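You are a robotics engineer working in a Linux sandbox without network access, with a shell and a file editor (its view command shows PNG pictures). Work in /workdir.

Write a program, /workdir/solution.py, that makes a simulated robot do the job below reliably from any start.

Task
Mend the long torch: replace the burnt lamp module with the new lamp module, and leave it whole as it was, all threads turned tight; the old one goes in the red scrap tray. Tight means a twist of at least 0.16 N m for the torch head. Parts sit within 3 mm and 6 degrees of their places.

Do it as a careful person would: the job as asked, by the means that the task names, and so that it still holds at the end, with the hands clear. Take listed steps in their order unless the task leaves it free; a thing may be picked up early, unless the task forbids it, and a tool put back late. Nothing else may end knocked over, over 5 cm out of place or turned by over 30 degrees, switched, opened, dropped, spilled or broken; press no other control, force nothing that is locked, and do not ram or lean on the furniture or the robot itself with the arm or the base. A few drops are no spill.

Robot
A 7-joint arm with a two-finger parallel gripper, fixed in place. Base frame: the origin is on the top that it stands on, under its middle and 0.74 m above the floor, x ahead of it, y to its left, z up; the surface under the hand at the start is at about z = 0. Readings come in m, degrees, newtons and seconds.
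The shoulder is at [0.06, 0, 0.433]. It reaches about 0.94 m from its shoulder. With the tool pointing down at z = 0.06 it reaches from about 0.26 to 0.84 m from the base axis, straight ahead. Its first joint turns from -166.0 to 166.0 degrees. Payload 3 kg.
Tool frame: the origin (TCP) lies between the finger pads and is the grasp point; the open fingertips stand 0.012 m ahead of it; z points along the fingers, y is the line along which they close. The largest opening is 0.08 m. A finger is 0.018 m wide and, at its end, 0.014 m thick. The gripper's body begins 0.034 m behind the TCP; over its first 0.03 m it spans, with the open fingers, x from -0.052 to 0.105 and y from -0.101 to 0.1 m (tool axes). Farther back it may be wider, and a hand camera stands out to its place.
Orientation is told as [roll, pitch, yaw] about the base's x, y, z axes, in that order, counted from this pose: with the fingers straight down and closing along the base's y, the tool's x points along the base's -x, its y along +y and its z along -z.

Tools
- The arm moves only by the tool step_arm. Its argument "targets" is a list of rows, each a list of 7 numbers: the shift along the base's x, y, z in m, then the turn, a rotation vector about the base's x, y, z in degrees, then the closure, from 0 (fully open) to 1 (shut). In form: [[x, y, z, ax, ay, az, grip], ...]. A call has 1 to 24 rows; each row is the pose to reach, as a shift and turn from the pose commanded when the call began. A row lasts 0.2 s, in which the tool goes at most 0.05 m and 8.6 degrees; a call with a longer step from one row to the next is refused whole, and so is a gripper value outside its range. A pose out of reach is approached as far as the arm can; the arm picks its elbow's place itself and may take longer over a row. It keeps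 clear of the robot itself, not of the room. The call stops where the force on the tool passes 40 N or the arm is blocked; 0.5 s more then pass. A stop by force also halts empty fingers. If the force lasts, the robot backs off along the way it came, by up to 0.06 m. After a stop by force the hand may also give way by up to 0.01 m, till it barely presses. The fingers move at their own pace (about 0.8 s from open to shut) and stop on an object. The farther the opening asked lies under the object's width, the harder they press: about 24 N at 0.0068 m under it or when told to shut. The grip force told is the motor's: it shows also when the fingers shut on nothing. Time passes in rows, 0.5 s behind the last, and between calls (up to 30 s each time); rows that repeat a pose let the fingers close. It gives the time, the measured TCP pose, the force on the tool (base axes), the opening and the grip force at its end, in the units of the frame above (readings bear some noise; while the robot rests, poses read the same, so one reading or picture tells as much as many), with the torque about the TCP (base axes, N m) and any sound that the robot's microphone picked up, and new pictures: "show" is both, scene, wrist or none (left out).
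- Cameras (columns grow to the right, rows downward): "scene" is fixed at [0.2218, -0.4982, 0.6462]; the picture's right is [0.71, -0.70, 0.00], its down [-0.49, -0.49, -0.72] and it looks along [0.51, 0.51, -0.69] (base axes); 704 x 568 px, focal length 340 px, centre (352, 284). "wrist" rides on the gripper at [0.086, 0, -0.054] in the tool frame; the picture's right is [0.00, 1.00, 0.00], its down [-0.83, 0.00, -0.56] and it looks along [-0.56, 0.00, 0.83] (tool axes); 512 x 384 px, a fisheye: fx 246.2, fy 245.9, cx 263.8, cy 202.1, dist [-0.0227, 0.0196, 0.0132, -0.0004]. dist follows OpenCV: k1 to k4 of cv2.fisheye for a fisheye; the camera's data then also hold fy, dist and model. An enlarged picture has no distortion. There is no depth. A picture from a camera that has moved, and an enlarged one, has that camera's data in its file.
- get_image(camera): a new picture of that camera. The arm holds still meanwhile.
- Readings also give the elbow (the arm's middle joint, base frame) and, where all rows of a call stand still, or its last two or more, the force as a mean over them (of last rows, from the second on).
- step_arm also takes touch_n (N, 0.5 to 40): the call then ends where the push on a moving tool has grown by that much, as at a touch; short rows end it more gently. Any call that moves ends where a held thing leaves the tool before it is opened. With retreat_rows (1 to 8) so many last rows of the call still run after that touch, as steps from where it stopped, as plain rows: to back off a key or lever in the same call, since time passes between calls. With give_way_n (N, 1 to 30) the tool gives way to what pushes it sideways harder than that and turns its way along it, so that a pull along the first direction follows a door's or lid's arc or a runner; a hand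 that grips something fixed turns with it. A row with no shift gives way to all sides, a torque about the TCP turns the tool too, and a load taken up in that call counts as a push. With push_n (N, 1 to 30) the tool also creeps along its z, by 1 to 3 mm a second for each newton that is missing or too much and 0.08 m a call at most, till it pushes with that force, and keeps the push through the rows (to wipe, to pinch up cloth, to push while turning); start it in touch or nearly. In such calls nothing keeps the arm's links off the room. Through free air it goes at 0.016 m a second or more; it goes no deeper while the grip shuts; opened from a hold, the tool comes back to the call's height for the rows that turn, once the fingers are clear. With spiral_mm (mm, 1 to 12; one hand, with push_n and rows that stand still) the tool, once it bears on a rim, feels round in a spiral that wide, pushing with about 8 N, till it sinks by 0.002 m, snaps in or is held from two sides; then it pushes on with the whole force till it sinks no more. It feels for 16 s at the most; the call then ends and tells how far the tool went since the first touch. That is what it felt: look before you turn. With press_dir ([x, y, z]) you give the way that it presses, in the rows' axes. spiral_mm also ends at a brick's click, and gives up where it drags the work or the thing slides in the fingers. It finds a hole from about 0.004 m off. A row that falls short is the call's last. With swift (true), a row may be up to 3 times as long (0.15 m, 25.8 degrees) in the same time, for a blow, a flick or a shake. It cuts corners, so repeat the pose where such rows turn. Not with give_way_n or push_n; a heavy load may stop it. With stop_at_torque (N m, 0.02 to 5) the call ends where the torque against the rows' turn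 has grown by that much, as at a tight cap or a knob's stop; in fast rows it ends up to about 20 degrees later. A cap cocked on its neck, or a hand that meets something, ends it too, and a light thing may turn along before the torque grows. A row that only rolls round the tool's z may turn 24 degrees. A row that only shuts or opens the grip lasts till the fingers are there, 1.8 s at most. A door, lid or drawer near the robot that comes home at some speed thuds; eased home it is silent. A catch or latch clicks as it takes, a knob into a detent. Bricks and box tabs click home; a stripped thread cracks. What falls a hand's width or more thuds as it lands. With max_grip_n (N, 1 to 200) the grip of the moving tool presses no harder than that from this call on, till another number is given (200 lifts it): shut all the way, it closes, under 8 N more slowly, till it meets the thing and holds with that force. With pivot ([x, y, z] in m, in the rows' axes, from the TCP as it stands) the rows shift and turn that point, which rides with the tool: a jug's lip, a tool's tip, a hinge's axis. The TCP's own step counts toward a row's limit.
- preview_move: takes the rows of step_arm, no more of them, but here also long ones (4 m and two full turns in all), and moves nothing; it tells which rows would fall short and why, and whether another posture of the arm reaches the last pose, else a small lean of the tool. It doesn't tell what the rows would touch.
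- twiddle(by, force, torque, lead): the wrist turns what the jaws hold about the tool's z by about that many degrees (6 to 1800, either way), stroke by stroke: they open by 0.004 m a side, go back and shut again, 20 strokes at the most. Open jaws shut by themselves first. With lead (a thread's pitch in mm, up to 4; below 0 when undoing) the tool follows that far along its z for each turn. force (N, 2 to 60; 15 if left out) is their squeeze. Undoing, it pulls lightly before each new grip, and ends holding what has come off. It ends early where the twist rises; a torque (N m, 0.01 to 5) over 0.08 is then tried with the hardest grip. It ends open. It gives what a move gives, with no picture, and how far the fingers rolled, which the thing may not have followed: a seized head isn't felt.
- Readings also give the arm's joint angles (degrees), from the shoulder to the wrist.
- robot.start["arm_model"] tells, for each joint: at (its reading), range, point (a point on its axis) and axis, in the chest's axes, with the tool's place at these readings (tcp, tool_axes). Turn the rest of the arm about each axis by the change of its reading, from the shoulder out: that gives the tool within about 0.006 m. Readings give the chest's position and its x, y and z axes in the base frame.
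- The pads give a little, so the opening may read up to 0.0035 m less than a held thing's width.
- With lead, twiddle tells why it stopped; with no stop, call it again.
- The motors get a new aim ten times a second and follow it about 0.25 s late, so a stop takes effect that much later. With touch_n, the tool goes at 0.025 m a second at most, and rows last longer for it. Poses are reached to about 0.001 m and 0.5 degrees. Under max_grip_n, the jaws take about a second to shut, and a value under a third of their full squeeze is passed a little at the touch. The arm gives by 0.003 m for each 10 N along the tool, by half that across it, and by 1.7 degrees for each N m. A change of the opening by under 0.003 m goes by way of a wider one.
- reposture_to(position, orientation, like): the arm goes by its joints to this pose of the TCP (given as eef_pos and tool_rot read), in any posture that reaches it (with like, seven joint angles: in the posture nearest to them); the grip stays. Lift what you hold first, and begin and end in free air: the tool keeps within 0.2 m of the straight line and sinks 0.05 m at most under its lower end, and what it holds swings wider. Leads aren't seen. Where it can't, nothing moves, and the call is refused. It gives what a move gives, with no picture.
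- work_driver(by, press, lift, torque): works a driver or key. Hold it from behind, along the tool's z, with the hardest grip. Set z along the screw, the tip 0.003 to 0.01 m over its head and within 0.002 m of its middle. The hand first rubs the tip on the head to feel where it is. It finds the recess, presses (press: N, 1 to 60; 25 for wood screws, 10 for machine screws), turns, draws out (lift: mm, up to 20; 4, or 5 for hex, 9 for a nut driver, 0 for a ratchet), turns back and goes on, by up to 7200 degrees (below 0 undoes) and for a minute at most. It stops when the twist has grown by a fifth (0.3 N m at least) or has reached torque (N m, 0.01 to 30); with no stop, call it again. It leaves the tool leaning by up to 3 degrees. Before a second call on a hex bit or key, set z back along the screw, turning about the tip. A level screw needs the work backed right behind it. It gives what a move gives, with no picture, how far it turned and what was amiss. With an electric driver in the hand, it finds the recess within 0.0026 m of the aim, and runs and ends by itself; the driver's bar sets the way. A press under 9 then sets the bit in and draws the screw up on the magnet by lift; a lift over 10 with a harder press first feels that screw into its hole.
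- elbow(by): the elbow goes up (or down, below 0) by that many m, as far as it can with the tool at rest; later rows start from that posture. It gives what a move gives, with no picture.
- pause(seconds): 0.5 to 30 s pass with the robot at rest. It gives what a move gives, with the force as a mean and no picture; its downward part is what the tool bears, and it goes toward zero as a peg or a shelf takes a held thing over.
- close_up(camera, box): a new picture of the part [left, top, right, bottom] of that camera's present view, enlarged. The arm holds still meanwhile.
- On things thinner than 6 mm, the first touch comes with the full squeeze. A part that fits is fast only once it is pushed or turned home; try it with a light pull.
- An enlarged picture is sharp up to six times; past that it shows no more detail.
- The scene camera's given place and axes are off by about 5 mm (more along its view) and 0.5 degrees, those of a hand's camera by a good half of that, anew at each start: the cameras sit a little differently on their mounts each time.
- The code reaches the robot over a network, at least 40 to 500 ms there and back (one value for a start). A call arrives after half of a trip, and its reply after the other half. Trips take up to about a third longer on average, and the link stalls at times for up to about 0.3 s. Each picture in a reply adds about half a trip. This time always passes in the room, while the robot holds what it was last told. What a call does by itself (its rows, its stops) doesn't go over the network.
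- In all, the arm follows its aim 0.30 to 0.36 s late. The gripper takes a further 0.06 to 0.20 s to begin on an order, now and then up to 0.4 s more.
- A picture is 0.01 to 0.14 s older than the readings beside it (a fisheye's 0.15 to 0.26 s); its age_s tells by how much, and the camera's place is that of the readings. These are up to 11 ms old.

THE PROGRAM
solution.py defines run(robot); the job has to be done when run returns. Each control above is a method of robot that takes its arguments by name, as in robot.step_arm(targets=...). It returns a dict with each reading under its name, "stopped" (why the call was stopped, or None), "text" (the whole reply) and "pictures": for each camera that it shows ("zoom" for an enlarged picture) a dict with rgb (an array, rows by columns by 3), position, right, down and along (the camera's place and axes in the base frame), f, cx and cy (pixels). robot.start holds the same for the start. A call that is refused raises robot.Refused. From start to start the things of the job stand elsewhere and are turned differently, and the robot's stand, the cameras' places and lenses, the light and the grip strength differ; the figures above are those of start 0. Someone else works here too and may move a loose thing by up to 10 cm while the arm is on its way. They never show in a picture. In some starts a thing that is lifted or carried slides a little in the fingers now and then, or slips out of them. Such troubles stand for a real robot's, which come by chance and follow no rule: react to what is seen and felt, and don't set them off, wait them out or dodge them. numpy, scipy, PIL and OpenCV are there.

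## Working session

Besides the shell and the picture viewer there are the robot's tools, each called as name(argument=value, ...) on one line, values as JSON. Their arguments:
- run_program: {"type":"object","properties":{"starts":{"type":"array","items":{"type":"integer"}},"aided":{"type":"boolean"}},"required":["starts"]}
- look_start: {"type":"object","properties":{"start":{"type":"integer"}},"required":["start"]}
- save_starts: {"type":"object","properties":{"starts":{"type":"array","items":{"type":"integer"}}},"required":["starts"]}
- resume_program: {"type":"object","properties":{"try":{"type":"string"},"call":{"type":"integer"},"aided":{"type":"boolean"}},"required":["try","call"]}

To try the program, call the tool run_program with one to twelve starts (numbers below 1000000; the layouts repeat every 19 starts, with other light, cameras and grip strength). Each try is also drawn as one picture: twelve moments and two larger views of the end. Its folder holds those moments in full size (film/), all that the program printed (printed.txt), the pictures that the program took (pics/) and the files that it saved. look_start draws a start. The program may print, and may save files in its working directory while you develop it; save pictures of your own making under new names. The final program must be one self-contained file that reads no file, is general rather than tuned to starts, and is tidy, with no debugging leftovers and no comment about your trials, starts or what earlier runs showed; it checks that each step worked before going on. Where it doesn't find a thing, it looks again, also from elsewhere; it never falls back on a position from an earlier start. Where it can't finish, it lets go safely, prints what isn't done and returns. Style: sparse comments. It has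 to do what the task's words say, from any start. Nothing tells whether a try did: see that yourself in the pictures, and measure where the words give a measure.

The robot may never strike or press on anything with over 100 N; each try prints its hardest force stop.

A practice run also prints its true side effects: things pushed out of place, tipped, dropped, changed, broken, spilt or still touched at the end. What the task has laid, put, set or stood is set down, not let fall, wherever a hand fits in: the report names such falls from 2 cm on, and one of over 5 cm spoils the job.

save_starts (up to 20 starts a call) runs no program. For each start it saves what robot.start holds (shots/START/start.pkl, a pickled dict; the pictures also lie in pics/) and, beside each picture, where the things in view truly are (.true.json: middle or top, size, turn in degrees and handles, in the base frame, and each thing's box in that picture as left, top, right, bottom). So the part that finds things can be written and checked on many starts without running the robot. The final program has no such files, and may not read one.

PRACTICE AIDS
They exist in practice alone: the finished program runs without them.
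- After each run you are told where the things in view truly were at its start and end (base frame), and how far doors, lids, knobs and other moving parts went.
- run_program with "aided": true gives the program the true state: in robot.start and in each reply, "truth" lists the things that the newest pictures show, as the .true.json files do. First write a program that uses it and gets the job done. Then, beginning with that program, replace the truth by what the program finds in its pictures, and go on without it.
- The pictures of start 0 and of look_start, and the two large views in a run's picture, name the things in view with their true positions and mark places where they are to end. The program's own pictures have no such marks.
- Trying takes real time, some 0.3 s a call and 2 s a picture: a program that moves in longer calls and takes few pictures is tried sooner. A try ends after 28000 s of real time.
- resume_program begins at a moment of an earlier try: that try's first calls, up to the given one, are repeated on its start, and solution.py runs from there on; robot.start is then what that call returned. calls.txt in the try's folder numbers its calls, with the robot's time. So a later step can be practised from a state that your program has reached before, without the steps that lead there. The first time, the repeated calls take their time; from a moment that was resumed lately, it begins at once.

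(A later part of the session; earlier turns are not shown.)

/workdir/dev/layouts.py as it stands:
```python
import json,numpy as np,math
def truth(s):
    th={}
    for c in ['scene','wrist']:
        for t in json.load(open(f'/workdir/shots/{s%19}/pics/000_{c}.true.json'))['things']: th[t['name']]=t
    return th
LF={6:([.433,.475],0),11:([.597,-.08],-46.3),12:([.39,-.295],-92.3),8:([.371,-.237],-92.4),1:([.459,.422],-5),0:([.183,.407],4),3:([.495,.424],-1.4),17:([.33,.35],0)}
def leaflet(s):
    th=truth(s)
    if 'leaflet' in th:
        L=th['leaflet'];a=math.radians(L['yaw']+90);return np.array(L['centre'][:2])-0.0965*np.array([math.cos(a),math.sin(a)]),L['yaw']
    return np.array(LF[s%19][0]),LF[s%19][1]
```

run_program(starts=[23,13,34,2], aided=true)

```text
start 23: the program ran to its end; ended at 156 s after 86 calls; force stops 0; side effects: none; picture: runs/009_start23/film.png
truly, at the start (base frame, m): lamp module middle [0.546, -0.133, 0.012], turned -171.0 degrees; reflector middle [0.356, -0.045, 0.146], turned -45.0 degrees; torch head middle [0.356, -0.045, 0.14], turned -45.0 degrees; burnt lamp module middle [0.356, -0.045, 0.128], turned -45.0 degrees; scrap tray top [0.359, -0.21, 0.004], turned 63.0 degrees; leaflet middle [0.445, 0.139, 0.133], turned -40.0 degrees; long torch body middle [0.356, -0.045, 0.066], turned -45.0 degrees
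truly, at the end (base frame, m): lamp module middle [0.546, -0.133, 0.012], turned -171.0 degrees; reflector middle [0.356, -0.045, 0.146], turned -43.0 degrees; torch head middle [0.493, -0.242, 0.028], turned -92.0 degrees; burnt lamp module middle [0.356, -0.045, 0.128], turned -41.0 degrees; scrap tray top [0.359, -0.21, 0.004], turned 63.0 degrees; long torch body middle [0.356, -0.045, 0.066], turned -42.0 degrees; leaflet middle [0.445, 0.139, 0.133], turned -40.0 degrees; red scrap tray middle [0.359, -0.21, 0.011], turned 63.0 degrees
not done: Failure('there is no free place for the reflector') , 0.04]
finger_gap: 0.0379
grasp_force: 24.8
joint angles: [31.8, -7.1, -48.1, 172.8, -24.4, 13.0, -13.6]
elbow: [0.1061, -0.0437, 0.7542]
joints allow a turn about the tool's z of: [140.0, -140.0]
chest position: [-0.0002, 0.0, 0.4329]
chest axes: [[1.0, 0.0, 0.0], [0.0, 1.0, 0.0], [0.0, 0.0, 1.0]]

start 13: the program ran to its end; ended at 179 s after 102 calls; force stops 0; side effects: none; picture: runs/009_start13/film.png
truly, at the start (base frame, m): lamp module middle [0.369, 0.403, 0.012], turned -80.0 degrees; reflector middle [0.334, 0.32, 0.146], turned 0.0 degrees; torch head middle [0.334, 0.32, 0.14], turned 0.0 degrees; burnt lamp module middle [0.334, 0.32, 0.128], turned 0.0 degrees; scrap tray top [0.411, 0.18, 0.004], turned -74.0 degrees; long torch body middle [0.334, 0.32, 0.066], turned 0.0 degrees; red scrap tray middle [0.411, 0.18, 0.011], turned -74.0 degrees; leaflet middle [0.426, 0.543, 0.133], turned 2.0 degrees
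truly, at the end (base frame, m): lamp module middle [0.369, 0.403, 0.012], turned -80.0 degrees; reflector middle [0.542, 0.2, 0.014], turned -8.0 degrees; torch head middle [0.502, 0.291, 0.028], turned -42.0 degrees; burnt lamp module middle [0.411, 0.181, 0.016], turned -19.0 degrees; scrap tray top [0.411, 0.18, 0.004], turned -74.0 degrees; long torch body middle [0.334, 0.32, 0.066], turned 3.0 degrees; leaflet middle [0.426, 0.543, 0.133], turned 2.0 degrees; red scrap tray middle [0.411, 0.18, 0.011], turned -74.0 degrees
not done: Failure('the hand does not fit round the new lamp module') .01, 0.02, 0.0]
finger_gap: 0.0379
grasp_force: 0.0
joint angles: [26.8, 27.5, 0.1, 151.8, -0.9, 0.5, -29.5]
elbow: [0.2593, 0.0976, 0.6738]
joints allow a turn about the tool's z of: [200.0, -230.0]
chest position: [0.0002, 0.0, 0.433]
chest axes: [[1.0, 0.0, 0.0], [0.0, 1.0, 0.0], [0.0, 0.0, 1.0]]

start 34: the program ran to its end; ended at 397 s after 205 calls; force stops 0; side effects: none; picture: runs/009_start34/film.png
truly, at the start (base frame, m): lamp module middle [0.663, 0.335, 0.012], turned 60.0 degrees; reflector middle [0.634, 0.27, 0.146], turned 0.0 degrees; torch head middle [0.634, 0.27, 0.14], turned 0.0 degrees; burnt lamp module middle [0.634, 0.27, 0.128], turned 0.0 degrees; scrap tray top [0.785, 0.297, 0.004], turned -176.0 degrees
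truly, at the end (base frame, m): lamp module middle [0.634, 0.269, 0.128], turned 9.0 degrees; reflector middle [0.634, 0.269, 0.146], turned 12.0 degrees; torch head middle [0.634, 0.27, 0.14], turned -13.0 degrees; burnt lamp module middle [0.785, 0.296, 0.016], turned -134.0 degrees; scrap tray top [0.786, 0.297, 0.004], turned -176.0 degrees; long torch body middle [0.634, 0.27, 0.066], turned -4.0 degrees; leaflet middle [0.644, 0.515, 0.133], turned 1.0 degrees; red scrap tray middle [0.786, 0.297, 0.011], turned -176.0 degrees
done

start 2: the program ran to its end; ended at 350 s after 208 calls; force stops 0; side effects: none; picture: runs/009_start2/film.png
truly, at the start (base frame, m): lamp module middle [0.415, 0.313, 0.012], turned 168.0 degrees; reflector middle [0.284, 0.22, 0.146], turned 0.0 degrees; torch head middle [0.284, 0.22, 0.14], turned 0.0 degrees; scrap tray top [0.51, 0.281, 0.004], turned -7.0 degrees; leaflet middle [0.272, 0.462, 0.133], turned -3.0 degrees; long torch body middle [0.284, 0.22, 0.066], turned 0.0 degrees
truly, at the end (base frame, m): lamp module middle [0.284, 0.22, 0.128], turned 132.0 degrees; reflector middle [0.285, 0.219, 0.146], turned 11.0 degrees; torch head middle [0.284, 0.22, 0.14], turned -14.0 degrees; burnt lamp module middle [0.51, 0.281, 0.016], turned -9.0 degrees; scrap tray top [0.51, 0.281, 0.004], turned -7.0 degrees; long torch body middle [0.284, 0.22, 0.066], turned -4.0 degrees; leaflet middle [0.272, 0.462, 0.133], turned -3.0 degrees; red scrap tray middle [0.51, 0.281, 0.011], turned -7.0 degrees
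done
```

```bash
cd /workdir; ls -la --time-style=full-iso runs/009_start*/ | head -80; wc -l dev/*.py
```

```text
runs/009_start13/:
total 22612
drwxr-xr-x  4 agent agent     4096 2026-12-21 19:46:43.043396775 +0000 .
drwxr-xr-x 14 agent agent     4096 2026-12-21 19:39:02.239380894 +0000 ..
-rw-r--r--  1 agent agent     2035 1970-01-01 00:00:00.000000000 +0000 calls.txt
drwxr-xr-x  2 agent agent     4096 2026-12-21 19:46:42.999396774 +0000 film
-rw-r--r--  1 agent agent  1370551 1970-01-01 00:00:00.000000000 +0000 film.png
-rw-r--r--  1 agent agent     2854 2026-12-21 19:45:23.515394034 +0000 log.txt
drwxr-xr-x  2 agent agent     4096 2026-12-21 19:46:12.670552029 +0000 pics
-rw-r--r--  1 agent agent      370 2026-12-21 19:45:23.515394034 +0000 printed.txt
-rw-r--r--  1 agent agent 21716730 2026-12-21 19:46:12.727395730 +0000 shots.pkl
-rw-r--r--  1 agent agent    34122 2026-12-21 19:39:01.687198868 +0000 solution.py

runs/009_start2/:
total 35268
drwxr-xr-x  4 agent agent     4096 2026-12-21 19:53:11.751410172 +0000 .
drwxr-xr-x 14 agent agent     4096 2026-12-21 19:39:02.239380894 +0000 ..
-rw-r--r--  1 agent agent     4250 1970-01-01 00:00:00.000000000 +0000 calls.txt
drwxr-xr-x  2 agent agent     4096 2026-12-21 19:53:11.695410170 +0000 film
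-rw-r--r--  1 agent agent  1338736 1970-01-01 00:00:00.000000000 +0000 film.png
-rw-r--r--  1 agent agent     7006 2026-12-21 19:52:37.879409004 +0000 log.txt
drwxr-xr-x  2 agent agent     4096 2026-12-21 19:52:36.611408961 +0000 pics
-rw-r--r--  1 agent agent        5 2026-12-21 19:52:37.879409004 +0000 printed.txt
-rw-r--r--  1 agent agent 34700872 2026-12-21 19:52:37.931409006 +0000 shots.pkl
-rw-r--r--  1 agent agent    34122 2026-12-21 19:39:02.183019502 +0000 solution.py

runs/009_start23/:
total 16884
drwxr-xr-x  4 agent agent     4096 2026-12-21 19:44:49.375392858 +0000 .
drwxr-xr-x 14 agent agent     4096 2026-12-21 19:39:02.239380894 +0000 ..
-rw-r--r--  1 agent agent     1703 1970-01-01 00:00:00.000000000 +0000 calls.txt
drwxr-xr-x  2 agent agent     4096 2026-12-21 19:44:49.347392857 +0000 film
-rw-r--r--  1 agent agent  1413865 1970-01-01 00:00:00.000000000 +0000 film.png
-rw-r--r--  1 agent agent     1939 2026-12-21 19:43:21.591389832 +0000 log.txt
drwxr-xr-x  2 agent agent     4096 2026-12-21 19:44:16.514558756 +0000 pics
-rw-r--r--  1 agent agent      363 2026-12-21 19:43:21.591389832 +0000 printed.txt
-rw-r--r--  1 agent agent 15804127 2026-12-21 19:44:16.571391727 +0000 shots.pkl
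-rw-r--r--  1 agent agent    34122 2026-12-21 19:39:01.882149677 +0000 solution.py

runs/009_start34/:
total 35368
drwxr-xr-x  4 agent agent     4096 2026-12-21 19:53:35.859411003 +0000 .
drwxr-xr-x 14 agent agent     4096 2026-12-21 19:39:02.239380894 +0000 ..
-rw-r--r--  1 agent agent     4192 1970-01-01 00:00:00.000000000 +0000 calls.txt
drwxr-xr-x  2 agent agent     4096 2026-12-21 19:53:35.779411000 +0000 film
-rw-r--r--  1 agent agent  1429660 1970-01-01 00:00:00.000000000 +0000 film.png
-rw-r--r--  1 agent agent     7004 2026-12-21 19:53:10.908806207 +0000 log.txt
drwxr-xr-x  2 agent agent     4096 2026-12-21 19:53:09.643819201 +0000 pics
-rw-r--r--  1 agent agent        5 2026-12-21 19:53:10.908806207 +0000 printed.txt
-rw-r--r--  1 agent agent 34707595 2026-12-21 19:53:10.971410145 +0000 shots.pkl
-rw-r--r--  1 agent agent    34122 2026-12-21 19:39:02.251274134 +0000 solution.py
  285 dev/a_core.py
   27 dev/b_view.py
   37 dev/base.py
  117 dev/c_aided.py
   25 dev/cam.py
  360 dev/d_job.py
   16 dev/kin.py
   12 dev/layouts.py
   13 dev/mont.py
   20 dev/t_plan.py
  912 total
```

```bash
cd /workdir; cat dev/a_core.py dev/b_view.py
```

```text
"""Replaces the burnt lamp module of the long torch."""
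import math
from dataclasses import dataclass

import cv2
import numpy as np
from scipy.optimize import least_squares, minimize
from scipy.spatial.transform import Rotation

UP = np.array([0.0, 0.0, 1.0])
TOOL_DOWN = np.diag([-1.0, 1.0, -1.0])
MAX_GAP = 0.08

NECK_TOP = 0.124
THREAD_PITCH = 0.0015
THREAD_TURN = 1090
TIGHT_TORQUE = 0.26
TRAY_SIZE = (0.110, 0.085, 0.022)
TRAY_FLOOR = 0.004
LEAFLET_WIDTH, LEAFLET_RUN, LEAFLET_HEIGHT = 0.42, 0.145, 0.265


@dataclass(frozen=True)
class Part:
    """A cylinder; seat is the height of its foot in the torch, grasp that of the TCP over its foot."""
    name: str
    radius: float
    height: float
    seat: float
    grasp: float
    circles: tuple


HEAD = Part("torch head", 0.0245, 0.055, 0.112, 0.036, ((0.0172, 0.055),))
REFLECTOR = Part("reflector", 0.019, 0.028, 0.132, 0.017, ())
OLD_LAMP = Part("burnt lamp module", 0.013, 0.020, 0.116, 0.0215, ())
NEW_LAMP = Part("new lamp module", 0.013, 0.020, 0.116, 0.0215, ((0.003, 0.023),))


@dataclass
class Pose:
    """Where a part is: its middle, and its axis from foot to top."""
    centre: np.ndarray
    axis: np.ndarray


class Failure(Exception):
    pass


def unit(v):
    return v / np.maximum(np.linalg.norm(v, axis=-1, keepdims=True), 1e-12)


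def at(xy, z):
    return np.array([xy[0], xy[1], z])


def heading(degrees):
    return np.array([math.cos(math.radians(degrees)), math.sin(math.radians(degrees)), 0.0])


def bearing(v):
    return math.degrees(math.atan2(v[1], v[0]))


def wrap(degrees, middle=0.0):
    return (degrees - middle + 180) % 360 - 180 + middle


def tool_axes(yaw, lean=0.0):
    """The tool pointing down; a positive lean raises its camera side."""
    return Rotation.from_euler("yz", [lean, yaw], degrees=True).as_matrix() @ TOOL_DOWN


# ---------------------------------------------------------------- room for the hand

def box_points(low, high, step=0.011):
    axes = [np.linspace(a, b, math.ceil(abs(b - a) / step) + 1) for a, b in zip(low, high)]
    points = np.stack(np.meshgrid(*axes), -1).reshape(-1, 3)
    return points[(np.isclose(points, low) | np.isclose(points, high)).any(1)]


HAND_POINTS = np.vstack([box_points(*corners) for corners in (
    ((-0.022, -0.102, -0.060), (0.022, 0.102, -0.034)),
    ((-0.027, -0.102, -0.085), (0.027, 0.102, -0.060)),
    ((-0.031, -0.102, -0.115), (0.031, 0.102, -0.085)),
    ((-0.052, -0.016, -0.083), (-0.027, 0.016, -0.044)),
    ((0.030, -0.008, -0.100), (0.055, 0.008, -0.078)),
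    ((0.055, -0.008, -0.088), (0.078, 0.008, -0.068)),
    ((0.076, -0.016, -0.082), (0.108, 0.016, -0.048)),
    ((-0.044, -0.030, -0.165), (0.044, 0.030, -0.110)),
    ((-0.035, -0.093, -0.150), (0.035, 0.044, -0.110)))])


def finger_points(gap):
    finger = np.vstack([box_points((-0.009, gap / 2, -0.012), (0.009, gap / 2 + 0.015, 0.012)),
                        box_points((-0.010, gap / 2 + 0.01, -0.034), (0.010, gap / 2 + 0.027, -0.012))])
    return np.vstack([finger, finger * [1, -1, 1]])


def local(points, xy, angle):
    d, along = points[..., :2] - xy[:2], heading(angle)
    return d @ along[:2], d @ [-along[1], along[0]], points[..., 2]


def outside(*excesses):
    excess = np.stack(excesses)
    return np.linalg.norm(np.maximum(excess, 0), axis=0) + np.minimum(excess.max(0), 0)


def column(xy, radius, bottom, top):
    return lambda p: outside(np.linalg.norm(p[..., :2] - xy[:2], axis=-1) - radius,
                             np.maximum(p[..., 2] - top, bottom - p[..., 2]))


def block(xy, angle, length, width, top):
    def distance(p):
        u, v, z = local(p, xy, angle)
        return outside(abs(u) - length / 2, abs(v) - width / 2, z - top)
    return distance


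def tray_walls(xy, angle):
    def distance(p):
        u, v, z = local(p, xy, angle)
        rim = outside(abs(u) - TRAY_SIZE[0] / 2, abs(v) - TRAY_SIZE[1] / 2)
        return outside(abs(rim + 0.002) - 0.002, z - TRAY_SIZE[2])
    return distance


def leaflet_wedge(xy, angle):
    def distance(p):
        u, v, z = local(p, xy, angle)
        face = (z * LEAFLET_RUN - v * LEAFLET_HEIGHT) / math.hypot(LEAFLET_RUN, LEAFLET_HEIGHT)
        return outside(abs(u) - LEAFLET_WIDTH / 2, np.maximum.reduce([face, z - LEAFLET_HEIGHT, v - 0.2]))
    return distance


ROBOT_STAND = block(np.array([-0.02, 0.03]), 0, 0.37, 0.39, 0.1)


def clearance(points, obstacles):
    return min(float(distance(points).min()) for distance in obstacles)


# ---------------------------------------------------------------- the arm

class Kinematics:
    def __init__(self, start):
        model = start["arm_model"]
        chest, axes = np.array(start["chest position"]), np.array(start["chest axes"])
        self.zero = np.array(model["at"])
        self.limits = np.array(model["range"])
        self.points = chest + np.array(model["point"]) @ axes
        self.axes = unit(np.array(model["axis"]) @ axes)
        self.tcp = chest + np.array(model["tcp"]) @ axes
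        self.tool = (np.array(model["tool_axes"]) @ axes).T
        self.shoulder = self.points[0]

    def forward(self, q):
        turn, shift, points, axes = np.eye(3), np.zeros(3), [], []
        for point, axis, angle in zip(self.points, self.axes, np.radians(q - self.zero)):
            points.append(turn @ point + shift)
            axes.append(turn @ axis)
            step = cv2.Rodrigues(axes[-1] * angle)[0]
            turn, shift = step @ turn, step @ (shift - points[-1]) + points[-1]
        return turn @ self.tcp + shift, turn @ self.tool, np.array(points), np.array(axes)

    def solve(self, position, axes, seed=None):
        """Joint angles for a pose, elbow up unless a seed says otherwise; None if out of reach."""
        if seed is None:
            swing = bearing(position - self.shoulder)
            yaw = bearing(axes[:, 1]) - 90
            seed = [swing, 15, 0, 135, 0, 30, wrap(swing - yaw, self.limits[6].mean())]
        q = np.array(seed, float)
        for _ in range(40):
            tcp, tool, points, joints = self.forward(q)
            error = np.r_[position - tcp, Rotation.from_matrix(axes @ tool.T).as_rotvec()]
            if np.linalg.norm(error) < 2e-4:
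                inside = (q > self.limits[:, 0] + 2) & (q < self.limits[:, 1] - 2)
                return q if inside.all() else None
            jacobian = np.hstack([np.cross(joints, tcp - points), joints]).T
            step = np.degrees(jacobian.T @ np.linalg.solve(jacobian @ jacobian.T + 1e-4 * np.eye(6), error))
            q += step / max(1.0, abs(step).max() / 15)
        return None

    def wrist_clearance(self, q, obstacles):
        _, _, points, _ = self.forward(q)
        centres = np.vstack([np.linspace(points[3], points[4], 6), points[6:]])
        return min(clearance(centres, obstacles), centres[:, 2].min()) - 0.07


class Arm:
    """Moves the tool, keeping track of the commanded pose."""

    def __init__(self, robot):
        self.robot = robot
        self.kinematics = Kinematics(robot.start)
        self.closure = 0.0
        self.read(robot.start)
        self.aim, self.aim_axes = self.position, self.axes

    def read(self, reply):
        self.reply = reply
        self.position = np.array(reply["eef_pos"])
        self.axes = Rotation.from_euler("xyz", reply["tool_rot"], degrees=True).as_matrix() @ TOOL_DOWN
        self.joints = np.array(reply["joint angles"])
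        self.gap = reply["finger_gap"]

    def rows(self, shifts, turns, **options):
        """Runs rows; tells whether they all ran."""
        targets = [[*map(float, shift), *map(float, turn), self.closure] for shift, turn in zip(shifts, turns)]
        self.read(self.robot.step_arm(targets=targets, **options))
        if self.reply["stopped"] or "out of reach" in self.reply["text"] or "push_n" in options:
            self.aim, self.aim_axes = self.position, self.axes
            return not self.reply["stopped"] and "push_n" in options
        self.aim = self.aim + shifts[-1]
        self.aim_axes = Rotation.from_rotvec(turns[-1], degrees=True).as_matrix() @ self.aim_axes
        return True

    def stay(self, count, **options):
        return self.rows(np.zeros((count, 3)), np.zeros((count, 3)), **options)

    def line(self, position, axes=None, step=0.025, settle=1, **options):
        axes = self.aim_axes if axes is None else axes
        while True:
            shift = position - self.aim
            turn = Rotation.from_matrix(axes @ self.aim_axes.T).as_rotvec(degrees=True)
            count = max(1, math.ceil(max(np.linalg.norm(shift) / step, np.linalg.norm(turn) / 6)))
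            shares = np.minimum(np.arange(1, count + settle + 1)[:24] / count, 1)[:, None]
            if not self.rows(shares * shift, shares * turn, **options):
                return False
            if shares[-1, 0] == 1:
                return True

    def exactly(self, position, axes):
        """Goes to a pose and takes out what the arm falls short of it."""
        if not self.line(position, axes, step=0.015, settle=3):
            return False
        for _ in range(2):
            error = position - self.position
            if np.linalg.norm(error[:2]) < 0.0004:
                break
            self.line(self.aim + np.clip(error, -0.002, 0.002), settle=2)
        return True

    def repose(self, position, axes, joints):
        angles = Rotation.from_matrix(axes @ TOOL_DOWN).as_euler("xyz", degrees=True)
        try:
            self.read(self.robot.reposture_to(position=position.tolist(), orientation=angles.tolist(),
                                              like=joints.tolist()))
        except self.robot.Refused:
            return False
        arrived = not self.reply["stopped"] and np.linalg.norm(self.position - position) < 0.005
        self.aim, self.aim_axes = (position, axes) if arrived else (self.position, self.axes)
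        return arrived

    def roll(self, degrees, rise=0.0, pace=12, **options):
        """Turns about the vertical; tells whether the turn was completed."""
        count = math.ceil(abs(degrees) / pace)
        for first in range(0, count, 24):
            shares = np.arange(1, min(24, count - first) + 1)[:, None] / count
            if not self.rows(shares * UP * rise, shares * UP * degrees, **options):
                return False
        return True

    def open(self, gap):
        self.closure = max(0.0, 1 - gap / MAX_GAP)
        self.stay(1)

    def shut(self, force):
        self.closure = 1.0
        self.stay(1, max_grip_n=force)

    def mean_force(self):
        self.read(self.robot.pause(seconds=1.0))
        return np.array(self.reply.get("mean force", self.reply["contact_force"]))

    def mean_twist(self, count=3):
        twists = []
        for _ in range(count):
            self.read(self.robot.pause(seconds=0.5))
            twists.append(self.reply["wrist_torque"][2])
        return float(np.mean(twists))


# ---------------------------------------------------------------- pictures

class View:
    """A picture with its camera; mount corrects the hand camera's place in the tool frame."""

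    def __init__(self, picture, tool=None, mount=np.zeros(6)):
        self.picture, self.tool = picture, tool
        self.rgb = picture["rgb"]
        self.origin = np.array(picture["position"])
        self.axes = Rotation.from_matrix(np.array([picture[k] for k in ("right", "down", "along")]).T).as_matrix()
        if tool is not None:
            self.origin = self.origin + tool[1] @ mount[:3]
            self.axes = Rotation.from_rotvec(tool[1] @ mount[3:]).as_matrix() @ self.axes

    def project(self, points):
        x, y, z = np.moveaxis((points - self.origin) @ self.axes, -1, 0)
        camera = self.picture
        if "dist" in camera:
            off_axis = np.hypot(x, y) + 1e-9
            angle = np.minimum(np.arctan2(off_axis, z), 1.5)
            scale = angle * np.polyval([*camera["dist"][::-1], 1], angle ** 2) / off_axis
        else:
            scale = 1 / np.maximum(z, 1e-3)
        return np.stack([camera["cx"] + camera["f"] * scale * x,
                         camera["cy"] + camera.get("fy", camera["f"]) * scale * y], -1)
```

```bash
cd /workdir; cat dev/c_aided.py dev/d_job.py
```

```text
def rim(pose, radius, offset, count=16):
    side = unit(np.cross(pose.axis, [0.3, 0.9, 0.1]))
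    angles = np.linspace(0, 2 * np.pi, count, endpoint=False)[:, None]
    return pose.centre + offset * pose.axis + radius * (np.cos(angles) * side + np.sin(angles) * np.cross(pose.axis, side))


import pickle
exec(open('/workdir/dev/layouts.py').read())
NAMES = {HEAD: 'torch head', REFLECTOR: 'reflector', OLD_LAMP: 'burnt lamp module', NEW_LAMP: 'lamp module'}


class Eyes:
    def __init__(self, robot, arm):
        import os
        self.robot, self.arm, self.shots, self.true = robot, arm, [], {}
        self.number = int(os.getcwd().split('start')[-1])
        self.true = truth(self.number)
        self.learn(robot.start)
        for p in robot.start['pictures'].values():
            self.keep('start', None, p)

    def learn(self, reply):
        for t in reply.get('truth', []):
            self.true[t['name']] = t
        self.fresh = [t['name'] for t in reply.get('truth', [])]

    def keep(self, tag, part, picture):
        self.shots.append(dict(tag=tag, part=part and NAMES[part], picture=picture, tool=(self.arm.position, self.arm.axes),
                               gap=self.arm.gap, true=dict(self.true), fresh=self.fresh))

    def save(self):
        pickle.dump(self.shots, open('shots.pkl', 'wb'))

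    def full(self, tag, part=None, camera='wrist'):
        r = self.robot.get_image(camera=camera); self.learn(r); self.keep(tag, part, r['pictures'][camera])

    def zoom(self, tag, part, point, reach):
        start = self.robot.start
        R0 = Rotation.from_euler('xyz', start['tool_rot'], degrees=True).as_matrix() @ TOOL_DOWN
        v = View(start['pictures']['wrist'])
        q = np.array(start['eef_pos']) + R0 @ ((point - self.arm.position) @ self.arm.axes)
        u = v.project(q); h = max(45, 246 * reach / np.linalg.norm(q - v.origin))
        box = [int(max(0, u[0] - h)), int(max(0, u[1] - h)), int(min(511, u[0] + h)), int(min(383, u[1] + h))]
        r = self.robot.close_up(camera='wrist', box=box); self.learn(r); self.keep(tag, part, r['pictures']['zoom'])

    def log(self, text, part):
        a = self.arm; self.learn(a.reply); t = self.true.get(NAMES[part], {})
        c = np.array(t.get('centre', [0, 0, 0]))
        print(f"{a.reply['time']:.0f}s {text} {NAMES[part]} {t.get('centre')} yaw {t.get('yaw')} tilt {t.get('tilt')} inhand {((c - a.position) @ a.axes * 1000).round(1)} gap {a.gap} F {a.reply['contact_force']} Tz {a.reply['wrist_torque'][2]} q3 {a.joints[2]}", '' if NAMES[part] in self.fresh else 'STALE')

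    def note(self, tag, part, point=None, full=False):
        if full: self.full(tag, part)
        else:
            if point is None: point = self.arm.position + self.arm.axes[:, 2] * (part.grasp - part.height / 2)
            self.zoom(tag, part, point, part.radius + 0.022)
        self.arm.reply['truth'] = [self.true[n] for n in self.fresh]
        self.log(tag, part)

    def pose(self, part):
        t = self.true[NAMES[part]]
        return Pose(at(t['centre'], part.height / 2), UP)

    def locate(self, part, guess):
        self.full('hover', part); self.note('locate', part, guess.centre)
        return self.pose(part)

    def in_hand(self, part, grip):
        self.note('inhand', part)
        t = self.true[NAMES[part]]; c = np.array(t['centre']) - UP * (0.00225 if part.radius < 0.015 else 0)
        seen = (c - self.arm.position) @ self.arm.axes * [1, 0, 1]
        if np.linalg.norm(seen - grip.centre) > 0.0015 and NAMES[part] in self.fresh:
            print('  SLID', ((seen - grip.centre) * 1000).round(1))
            return Pose(seen, grip.axis)
        return grip

    def tray(self, guess=None):
        if guess: self.full('tray')
        t = self.true['scrap tray']
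        return np.array(t['top'][:2]), t['yaw']

    def free_spots(self, job):
        spots = []
        for r in (0.11, 0.14, 0.17, 0.2, 0.24):
            for a in range(-170, 0, 10):
                s = job.torch + r * heading(job.holder_angle + a)[:2]
                if 0.36 < np.linalg.norm(s - [0.06, 0]) < 0.7 and s @ heading(job.holder_angle + 90)[:2] > 0.02 and clearance(at(s, 0.01), job.obstacles()) > 0.07:
                    spots.append(s)
        return spots

    def survey(self, job):
        t = self.true['long torch body']
        job.torch, job.holder_angle = np.array(t['centre'][:2]), t['yaw']
        job.leaflet = leaflet(self.number); job.tray = self.tray(); job.places[NEW_LAMP] = self.pose(NEW_LAMP)
        for z, turns in ((0.33, (-60, 45, 150)), (0.215, (165, 45, -75))):
            for turn in turns:
                job.travel(Approach(at(job.torch, z), job.radial(job.torch) + turn), 0)
                if z > 0.3: self.full('survey')
                self.zoom('bezel', HEAD, at(job.torch, 0.167), 0.04)
        if 'leaflet' in self.true:
            L = self.true['leaflet']; job.leaflet = np.array(L['centre'][:2]) - 0.0965 * heading(L['yaw'] + 90)[:2], L['yaw']
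        job.tray = self.tray(); job.places[NEW_LAMP] = self.pose(NEW_LAMP)

    def aftermath(self, job):
        self.robot.pause(seconds=3)
        job.held = None
        self.arm.open(0.08); self.arm.line(at(self.arm.aim, 0.33))
        for turn in (-60, 45, 150):
            job.travel(Approach(at(job.torch, 0.33), job.radial(job.torch) + turn), 0); self.full('after')
        self.full('after', camera='scene')


_log = open('log.txt', 'w'); _print = print
def print(*a):
    _print(*a, file=_log, flush=True)
    if str(a[0]).startswith(('done', 'not done')): _print(*a)


# ---------------------------------------------------------------- the job

class Dropped(Exception):
    pass


@dataclass
class Approach:
    """A tool pose, and the direction from which it is reached."""
    point: np.ndarray
    yaw: float
    lean: float = 0.0
    back: np.ndarray = None

    def __post_init__(self):
        self.axes = tool_axes(self.yaw, self.lean)
        self.back = UP if self.back is None else self.back


class Job:
    def __init__(self, robot):
        self.robot = robot
        self.arm = Arm(robot)
        self.kinematics = self.arm.kinematics
        self.eyes = Eyes(robot, self.arm)
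        self.torch = self.holder_angle = self.leaflet = self.tray = None
        self.stack = [OLD_LAMP, REFLECTOR, HEAD]
        self.places = {}
        self.held = self.grip = None
        self.way_out = UP

    # ------------------------------------------------------------ moving about

    def obstacles(self, without=None):
        found = [ROBOT_STAND]
        if self.torch is not None:
            found += [column(self.torch, 0.015, 0, 0.102), column(self.torch, 0.024, 0.102, 0.113),
                      column(self.torch, 0.019, 0.113, NECK_TOP),
                      block(self.torch, self.holder_angle, 0.058, 0.058, 0.042),
                      block(self.torch, self.holder_angle, 0.118, 0.069, 0.010)]
            found += [column(self.torch, part.radius, part.seat, part.seat + part.height + 0.005)
                      for part in self.stack if part is not without]
        if self.leaflet:
            found.append(leaflet_wedge(*self.leaflet))
        if self.tray:
            found.append(tray_walls(*self.tray))
        for part, pose in self.places.items():
            if part is not without:
                upright = abs(pose.axis[2]) > 0.7
                found.append(column(pose.centre, part.radius * (1 if upright else 1.5), 0, 2 * pose.centre[2] + 0.005))
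        return found

    def outline(self):
        """Points of the hand and its load, in the tool frame."""
        points = [HAND_POINTS, finger_points(self.arm.gap)]
        if self.held:
            points += [rim(self.grip, self.held.radius, side * self.held.height / 2) for side in (-1, 1)]
        return np.vstack(points)

    def radial(self, point):
        return bearing(point[:2] - self.kinematics.shoulder[:2])

    def plan(self, target, gap, leans=(0,), yaws=None, without=None, wanted=0.02, least=0.002):
        """The plainest approach that leaves room; target gives the TCP's place for a yaw and lean."""
        obstacles, fingers = self.obstacles(without), finger_points(gap)
        steps = np.array([0, 0.015, 0.03, 0.045, 0.06, 0.08, 0.1, 0.14, 0.2])[:, None, None]
        if yaws is None:
            yaws = self.radial(target(0, 0)) + np.array(sorted(range(-105, 200, 5), key=lambda y: abs(y - 30)))
        best, best_room = None, least
        for lean in leans:
            for yaw in yaws:
                for slanted in (False, True)[:2 if lean else 1]:
                    way = Approach(target(yaw, lean), yaw, lean)
                    way.back = -way.axes[:, 2] if slanted else UP
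                    path = way.point + steps * way.back
                    room = clearance(path + fingers @ way.axes.T, obstacles) + 0.004
                    room = wanted if room > 0.012 else room
                    if room <= best_room:
                        continue
                    hand = path + HAND_POINTS @ way.axes.T
                    room = min(room, hand[..., 2].min(), clearance(hand, obstacles))
                    if room <= best_room:
                        continue
                    joints = self.kinematics.solve(way.point, way.axes)
                    if joints is None or self.kinematics.wrist_clearance(joints, obstacles) < 0.01:
                        continue
                    if self.kinematics.solve(way.point + 0.14 * way.back, way.axes) is None:
                        continue
                    if room >= wanted:
                        return way
                    best, best_room = way, room + 0.0005
        return best

    def travel(self, way, distance):
        """Goes over everything in the way to the given distance short of an approach's pose."""
        arm, obstacles, outline = self.arm, self.obstacles(), self.outline()
        goal = way.point + distance * way.back
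        for height in np.arange(0.07, 0.46, 0.02):
            start = arm.aim + self.way_out * max(0, height - arm.aim[2]) / self.way_out[2]
            end = goal + way.back * max(0, height - goal[2]) / way.back[2]
            first = self.kinematics.solve(start, arm.aim_axes, arm.joints)
            last = self.kinematics.solve(end, way.axes)
            if first is None or last is None:
                continue
            poses = [self.kinematics.forward(q) for q in np.linspace(first, last, 24)]
            swept = np.array([tcp + outline @ axes.T for tcp, axes, _, _ in poses])
            if min(clearance(swept, obstacles), swept[..., 2].min()) > 0.018:
                break
        else:
            raise Failure("there is no clear way for the arm")
        if np.linalg.norm(start - arm.aim) > 0.001:
            self.expect(arm.line(start, settle=0))
        self.expect(arm.repose(end, way.axes, last))
        self.way_out = way.back
        if np.linalg.norm(end - goal) > 0.001:
            self.expect(arm.line(goal, settle=2))

    def expect(self, arrived=True):
        if self.held and self.arm.gap < self.held.radius:
            raise Dropped
        if not arrived:
            raise Failure(f"the arm was stopped: {self.arm.reply['stopped']}")

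    def touch(self, position, force=3.0):
        """Creeps toward a position; tells whether something was met."""
        met = not self.arm.line(position, step=0.002, settle=0, touch_n=force)
        self.expect()
        return met

    # ------------------------------------------------------------ taking and putting

    def grasp_height(self, part, lean):
        lean = math.radians(abs(lean))
        return part.grasp + max(0.0, 0.012 * math.cos(lean) + 0.009 * math.sin(lean) - 0.012)

    def close_on(self, part, pose):
        """Shuts the jaws; tells whether the part is between them."""
        arm = self.arm
        arm.shut(40)
        if abs(arm.gap - 2 * part.radius + 0.001) > 0.0035:
            return False
        self.held = part
        self.grip = Pose((pose.centre - arm.position) @ arm.axes * [1, 0, 1], pose.axis @ arm.axes)
        self.places.pop(part, None)
        return True

    def let_go(self, slack=0.018):
        part, arm = self.held, self.arm
        pose = Pose(arm.position + arm.axes @ self.grip.centre, arm.axes @ self.grip.axis)
        arm.open(2 * part.radius + slack)
        self.held = None
        return pose

    def seated(self, part):
        return Pose(at(self.torch, part.seat + part.height / 2), UP)

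    def over_torch(self, part, turn=30):
        return Approach(at(self.torch, part.seat + part.grasp), self.radial(self.torch) + turn)

    def take_from_torch(self, part):
        arm, way = self.arm, self.over_torch(part)
        arm.open(2 * part.radius + 0.024)
        self.travel(way, 0.055)
        self.eyes.note("torch", part, self.seated(part).centre)
        self.expect(arm.exactly(way.point, way.axes))
        if not self.close_on(part, self.seated(part)):
            raise Failure(f"the {part.name} is not in the torch")
        self.stack.remove(part)
        self.expect(arm.line(way.point + 0.012 * UP, step=0.003, settle=0))
        self.expect(arm.line(way.point + 0.04 * UP, step=0.01, settle=2))
        self.eyes.note("held", part)

    def take_from_table(self, part):
        arm, gap = self.arm, 2 * part.radius + (0.016 if part.radius < 0.015 else 0.024)
        for _ in range(5):
            pose = self.places[part]
            way = self.plan(lambda yaw, lean: at(pose.centre, self.grasp_height(part, lean)), gap,
                            (0, 10, -10, 20, -18, 30, -25), without=part)
            if way is None:
                raise Failure(f"the hand does not fit round the {part.name}")
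            print("  way", part.name, round(way.yaw - self.radial(way.point)), way.lean, way.back.round(2))
            arm.open(gap)
            self.travel(way, 0.06)
            seen = self.places[part] = self.eyes.locate(part, pose)
            if np.linalg.norm(seen.centre - pose.centre) > 0.004:
                continue
            way.point = at(seen.centre, way.point[2])
            if not self.touch(way.point + 0.004 * way.back) and arm.exactly(way.point, way.axes):
                self.eyes.note("around", part)
                if self.close_on(part, seen):
                    self.expect(arm.line(way.point + 0.03 * way.back, step=0.01, settle=2))
                    self.eyes.note("held", part)
                    return
                arm.open(gap)
            arm.line(way.point + 0.06 * way.back)
            self.places[part] = self.eyes.locate(part, seen)
        raise Failure(f"the {part.name} could not be grasped")

    def upright_lean(self):
        """The lean at which the held part stands upright."""
        return -math.degrees(math.atan2(-self.grip.axis[0], -self.grip.axis[2]))

    def standing(self, xy, foot):
        """For plan: the TCP's place with the held part's foot at a point."""
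        centre = at(xy, foot + self.held.height / 2)
        return lambda yaw, lean: centre - tool_axes(yaw, lean) @ self.grip.centre

    def set_down(self, way):
        self.expect(self.arm.line(way.point + 0.012 * way.back, step=0.02))
        self.grip = self.eyes.in_hand(self.held, self.grip)
        if not self.touch(way.point - 0.012 * UP):
            raise Failure(f"nothing bears the {self.held.name}")
        part = self.held
        self.places[part] = self.let_go(0.012)
        self.arm.line(self.arm.aim + 0.06 * way.back, step=0.015, settle=2)
        self.eyes.note("put", part, self.places[part].centre)

    def park(self):
        part = self.held
        for spot in self.eyes.free_spots(self):
            way = self.plan(self.standing(spot, 0), 2 * part.radius + 0.024, (self.upright_lean(),), least=0.019)
            if way:
                self.travel(way, 0.07)
                self.eyes.note("spot", part, at(spot, 0.0), full=True)
                return self.set_down(way)
        raise Failure(f"there is no free place for the {part.name}")

    def scrap(self):
        for _ in range(4):
            xy = self.tray[0]
            way = self.plan(self.standing(xy, TRAY_FLOOR), 2 * self.held.radius + 0.012, (0, 10, -10, 20, -18, 30))
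            if way is None:
                raise Failure("the hand does not fit into the tray")
            self.travel(way, 0.07)
            self.tray = self.eyes.tray(self.tray)
            if np.linalg.norm(self.tray[0] - xy) < 0.006:
                return self.set_down(way)
        raise Failure("the tray does not stay in its place")

    def put_on_torch(self):
        arm, part = self.arm, self.held
        rim_height = max([NECK_TOP] + [below.seat + below.height + 0.005 for below in self.stack])
        yaw = self.radial(self.torch) + 45
        for _ in range(3):
            lean = self.upright_lean()
            way = Approach(self.standing(self.torch, part.seat)(yaw, lean), yaw, lean)
            self.travel(way, rim_height - part.seat + 0.025)
            self.grip = self.eyes.in_hand(part, self.grip)
            self.eyes.note("above", part, at(self.torch, rim_height))
            lean = self.upright_lean()
            way = Approach(self.standing(self.torch, part.seat)(yaw, lean), yaw, lean)
            self.expect(arm.exactly(way.point + (rim_height - part.seat + 0.004) * UP, way.axes))
            self.touch(at(arm.aim, way.point[2] - 0.004))
            short = arm.position[2] - way.point[2]
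            self.eyes.log(f"landed short {short * 1000:.1f}", part)
            if short > (0.007 if part is HEAD else 0.0018):
                arm.stay(3, push_n=8, spiral_mm=4)
                print(arm.reply["text"].split("chest axes")[1][55:])
                short = arm.position[2] - way.point[2]
                self.eyes.log(f"spiral short {short * 1000:.1f}", part)
            if short < (0.007 if part is HEAD else 0.0018):
                self.stack.append(part)
                if part is not HEAD:
                    self.let_go()
                    arm.line(arm.aim + 0.05 * UP, step=0.015, settle=2)
                    self.eyes.note("seated", part, self.seated(part).centre)
                return
            self.expect(arm.line(arm.aim + 0.03 * UP, step=0.01))
        raise Failure(f"the {part.name} does not go into its place")

    # ------------------------------------------------------------ the thread

    def regrip_head(self, turn, height):
        arm, way = self.arm, self.over_torch(HEAD, turn)
        self.held = None
        arm.open(0.068)
        yaw = wrap(bearing(arm.aim_axes[:, 1]) - 90, self.radial(self.torch) + 45)
        if abs(way.yaw - yaw) > 6:
            self.expect(arm.roll(way.yaw - yaw, pace=23))
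        self.expect(arm.line(way.point + height * UP, way.axes, settle=0))
        if not self.close_on(HEAD, Pose(self.seated(HEAD).centre + height * UP, UP)):
            raise Failure("the torch head is not between the fingers")

    def unscrew(self):
        arm, way = self.arm, self.over_torch(HEAD, 60)
        arm.open(MAX_GAP)
        self.travel(way, 0.05)
        self.expect(arm.line(way.point, step=0.015, settle=0))
        turned = 0
        while turned < 2 * THREAD_TURN:
            stroke = 232 if turned < THREAD_TURN else 150
            self.regrip_head(-95, min(turned, THREAD_TURN) / 360 * THREAD_PITCH)
            self.expect(arm.roll(stroke, pace=13))
            turned += stroke
            self.eyes.log("stroke", HEAD)
            if turned < THREAD_TURN:
                continue
            home = arm.aim
            self.expect(arm.line(home + 0.009 * UP, step=0.003))
            load = -arm.mean_force()[2]
            self.eyes.log(f"load {load:.1f}", HEAD)
            if load < 2.5:
                self.stack.remove(HEAD)
                self.expect(arm.line(home + 0.06 * UP, step=0.01, settle=2))
                self.eyes.note("held", HEAD)
                return
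            self.expect(arm.line(home, step=0.003))
        raise Failure("the torch head does not come off")

    def screw_on(self):
        arm, turned, stroke = self.arm, 0.0, 130
        while turned < 2 * THREAD_TURN:
            before = arm.axes
            if turned < 300:
                arm.line(arm.aim - 0.001 * UP, settle=0)
            pace = 13 if turned + stroke < THREAD_TURN - 100 else 6
            loose = arm.roll(-stroke, pace=pace, stop_at_torque=0.12)
            turned += wrap(bearing(before[:, 1]) - bearing(arm.axes[:, 1]), 150)
            self.eyes.log(f"turned {turned:.0f} {arm.reply['stopped']}", HEAD)
            if not loose:
                for _ in range(12):
                    twist = arm.mean_twist(2)
                    self.eyes.log(f"twist {twist:.2f}", HEAD)
                    if twist > TIGHT_TORQUE:
                        self.let_go(0.03)
                        arm.line(arm.aim + 0.065 * UP, step=0.015, settle=2)
                        self.eyes.note("seated", HEAD, self.seated(HEAD).centre)
                        return
                    arm.roll(-3 if twist > 0.1 else -5)
            stroke = 232 if turned + 232 < THREAD_TURN - 100 else 200
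            self.regrip_head(155, max(0, THREAD_TURN - turned) / 360 * THREAD_PITCH)
        raise Failure("the torch head does not get tight")

    def mend(self):
        self.eyes.survey(self)
        self.unscrew()
        self.park()
        self.take_from_torch(REFLECTOR)
        self.park()
        self.take_from_torch(OLD_LAMP)
        self.scrap()
        for part in (NEW_LAMP, REFLECTOR, HEAD):
            self.take_from_table(part)
            self.put_on_torch()
        self.screw_on()
        self.arm.line(self.arm.aim + 0.08 * UP)


def run(robot):
    job = Job(robot)
    try:
        job.mend()
        print("done")
    except (Failure, Dropped) as failure:
        print("not done:", repr(failure), job.arm.reply["text"][-300:])
        job.eyes.aftermath(job)
    finally:
        job.eyes.save()
```

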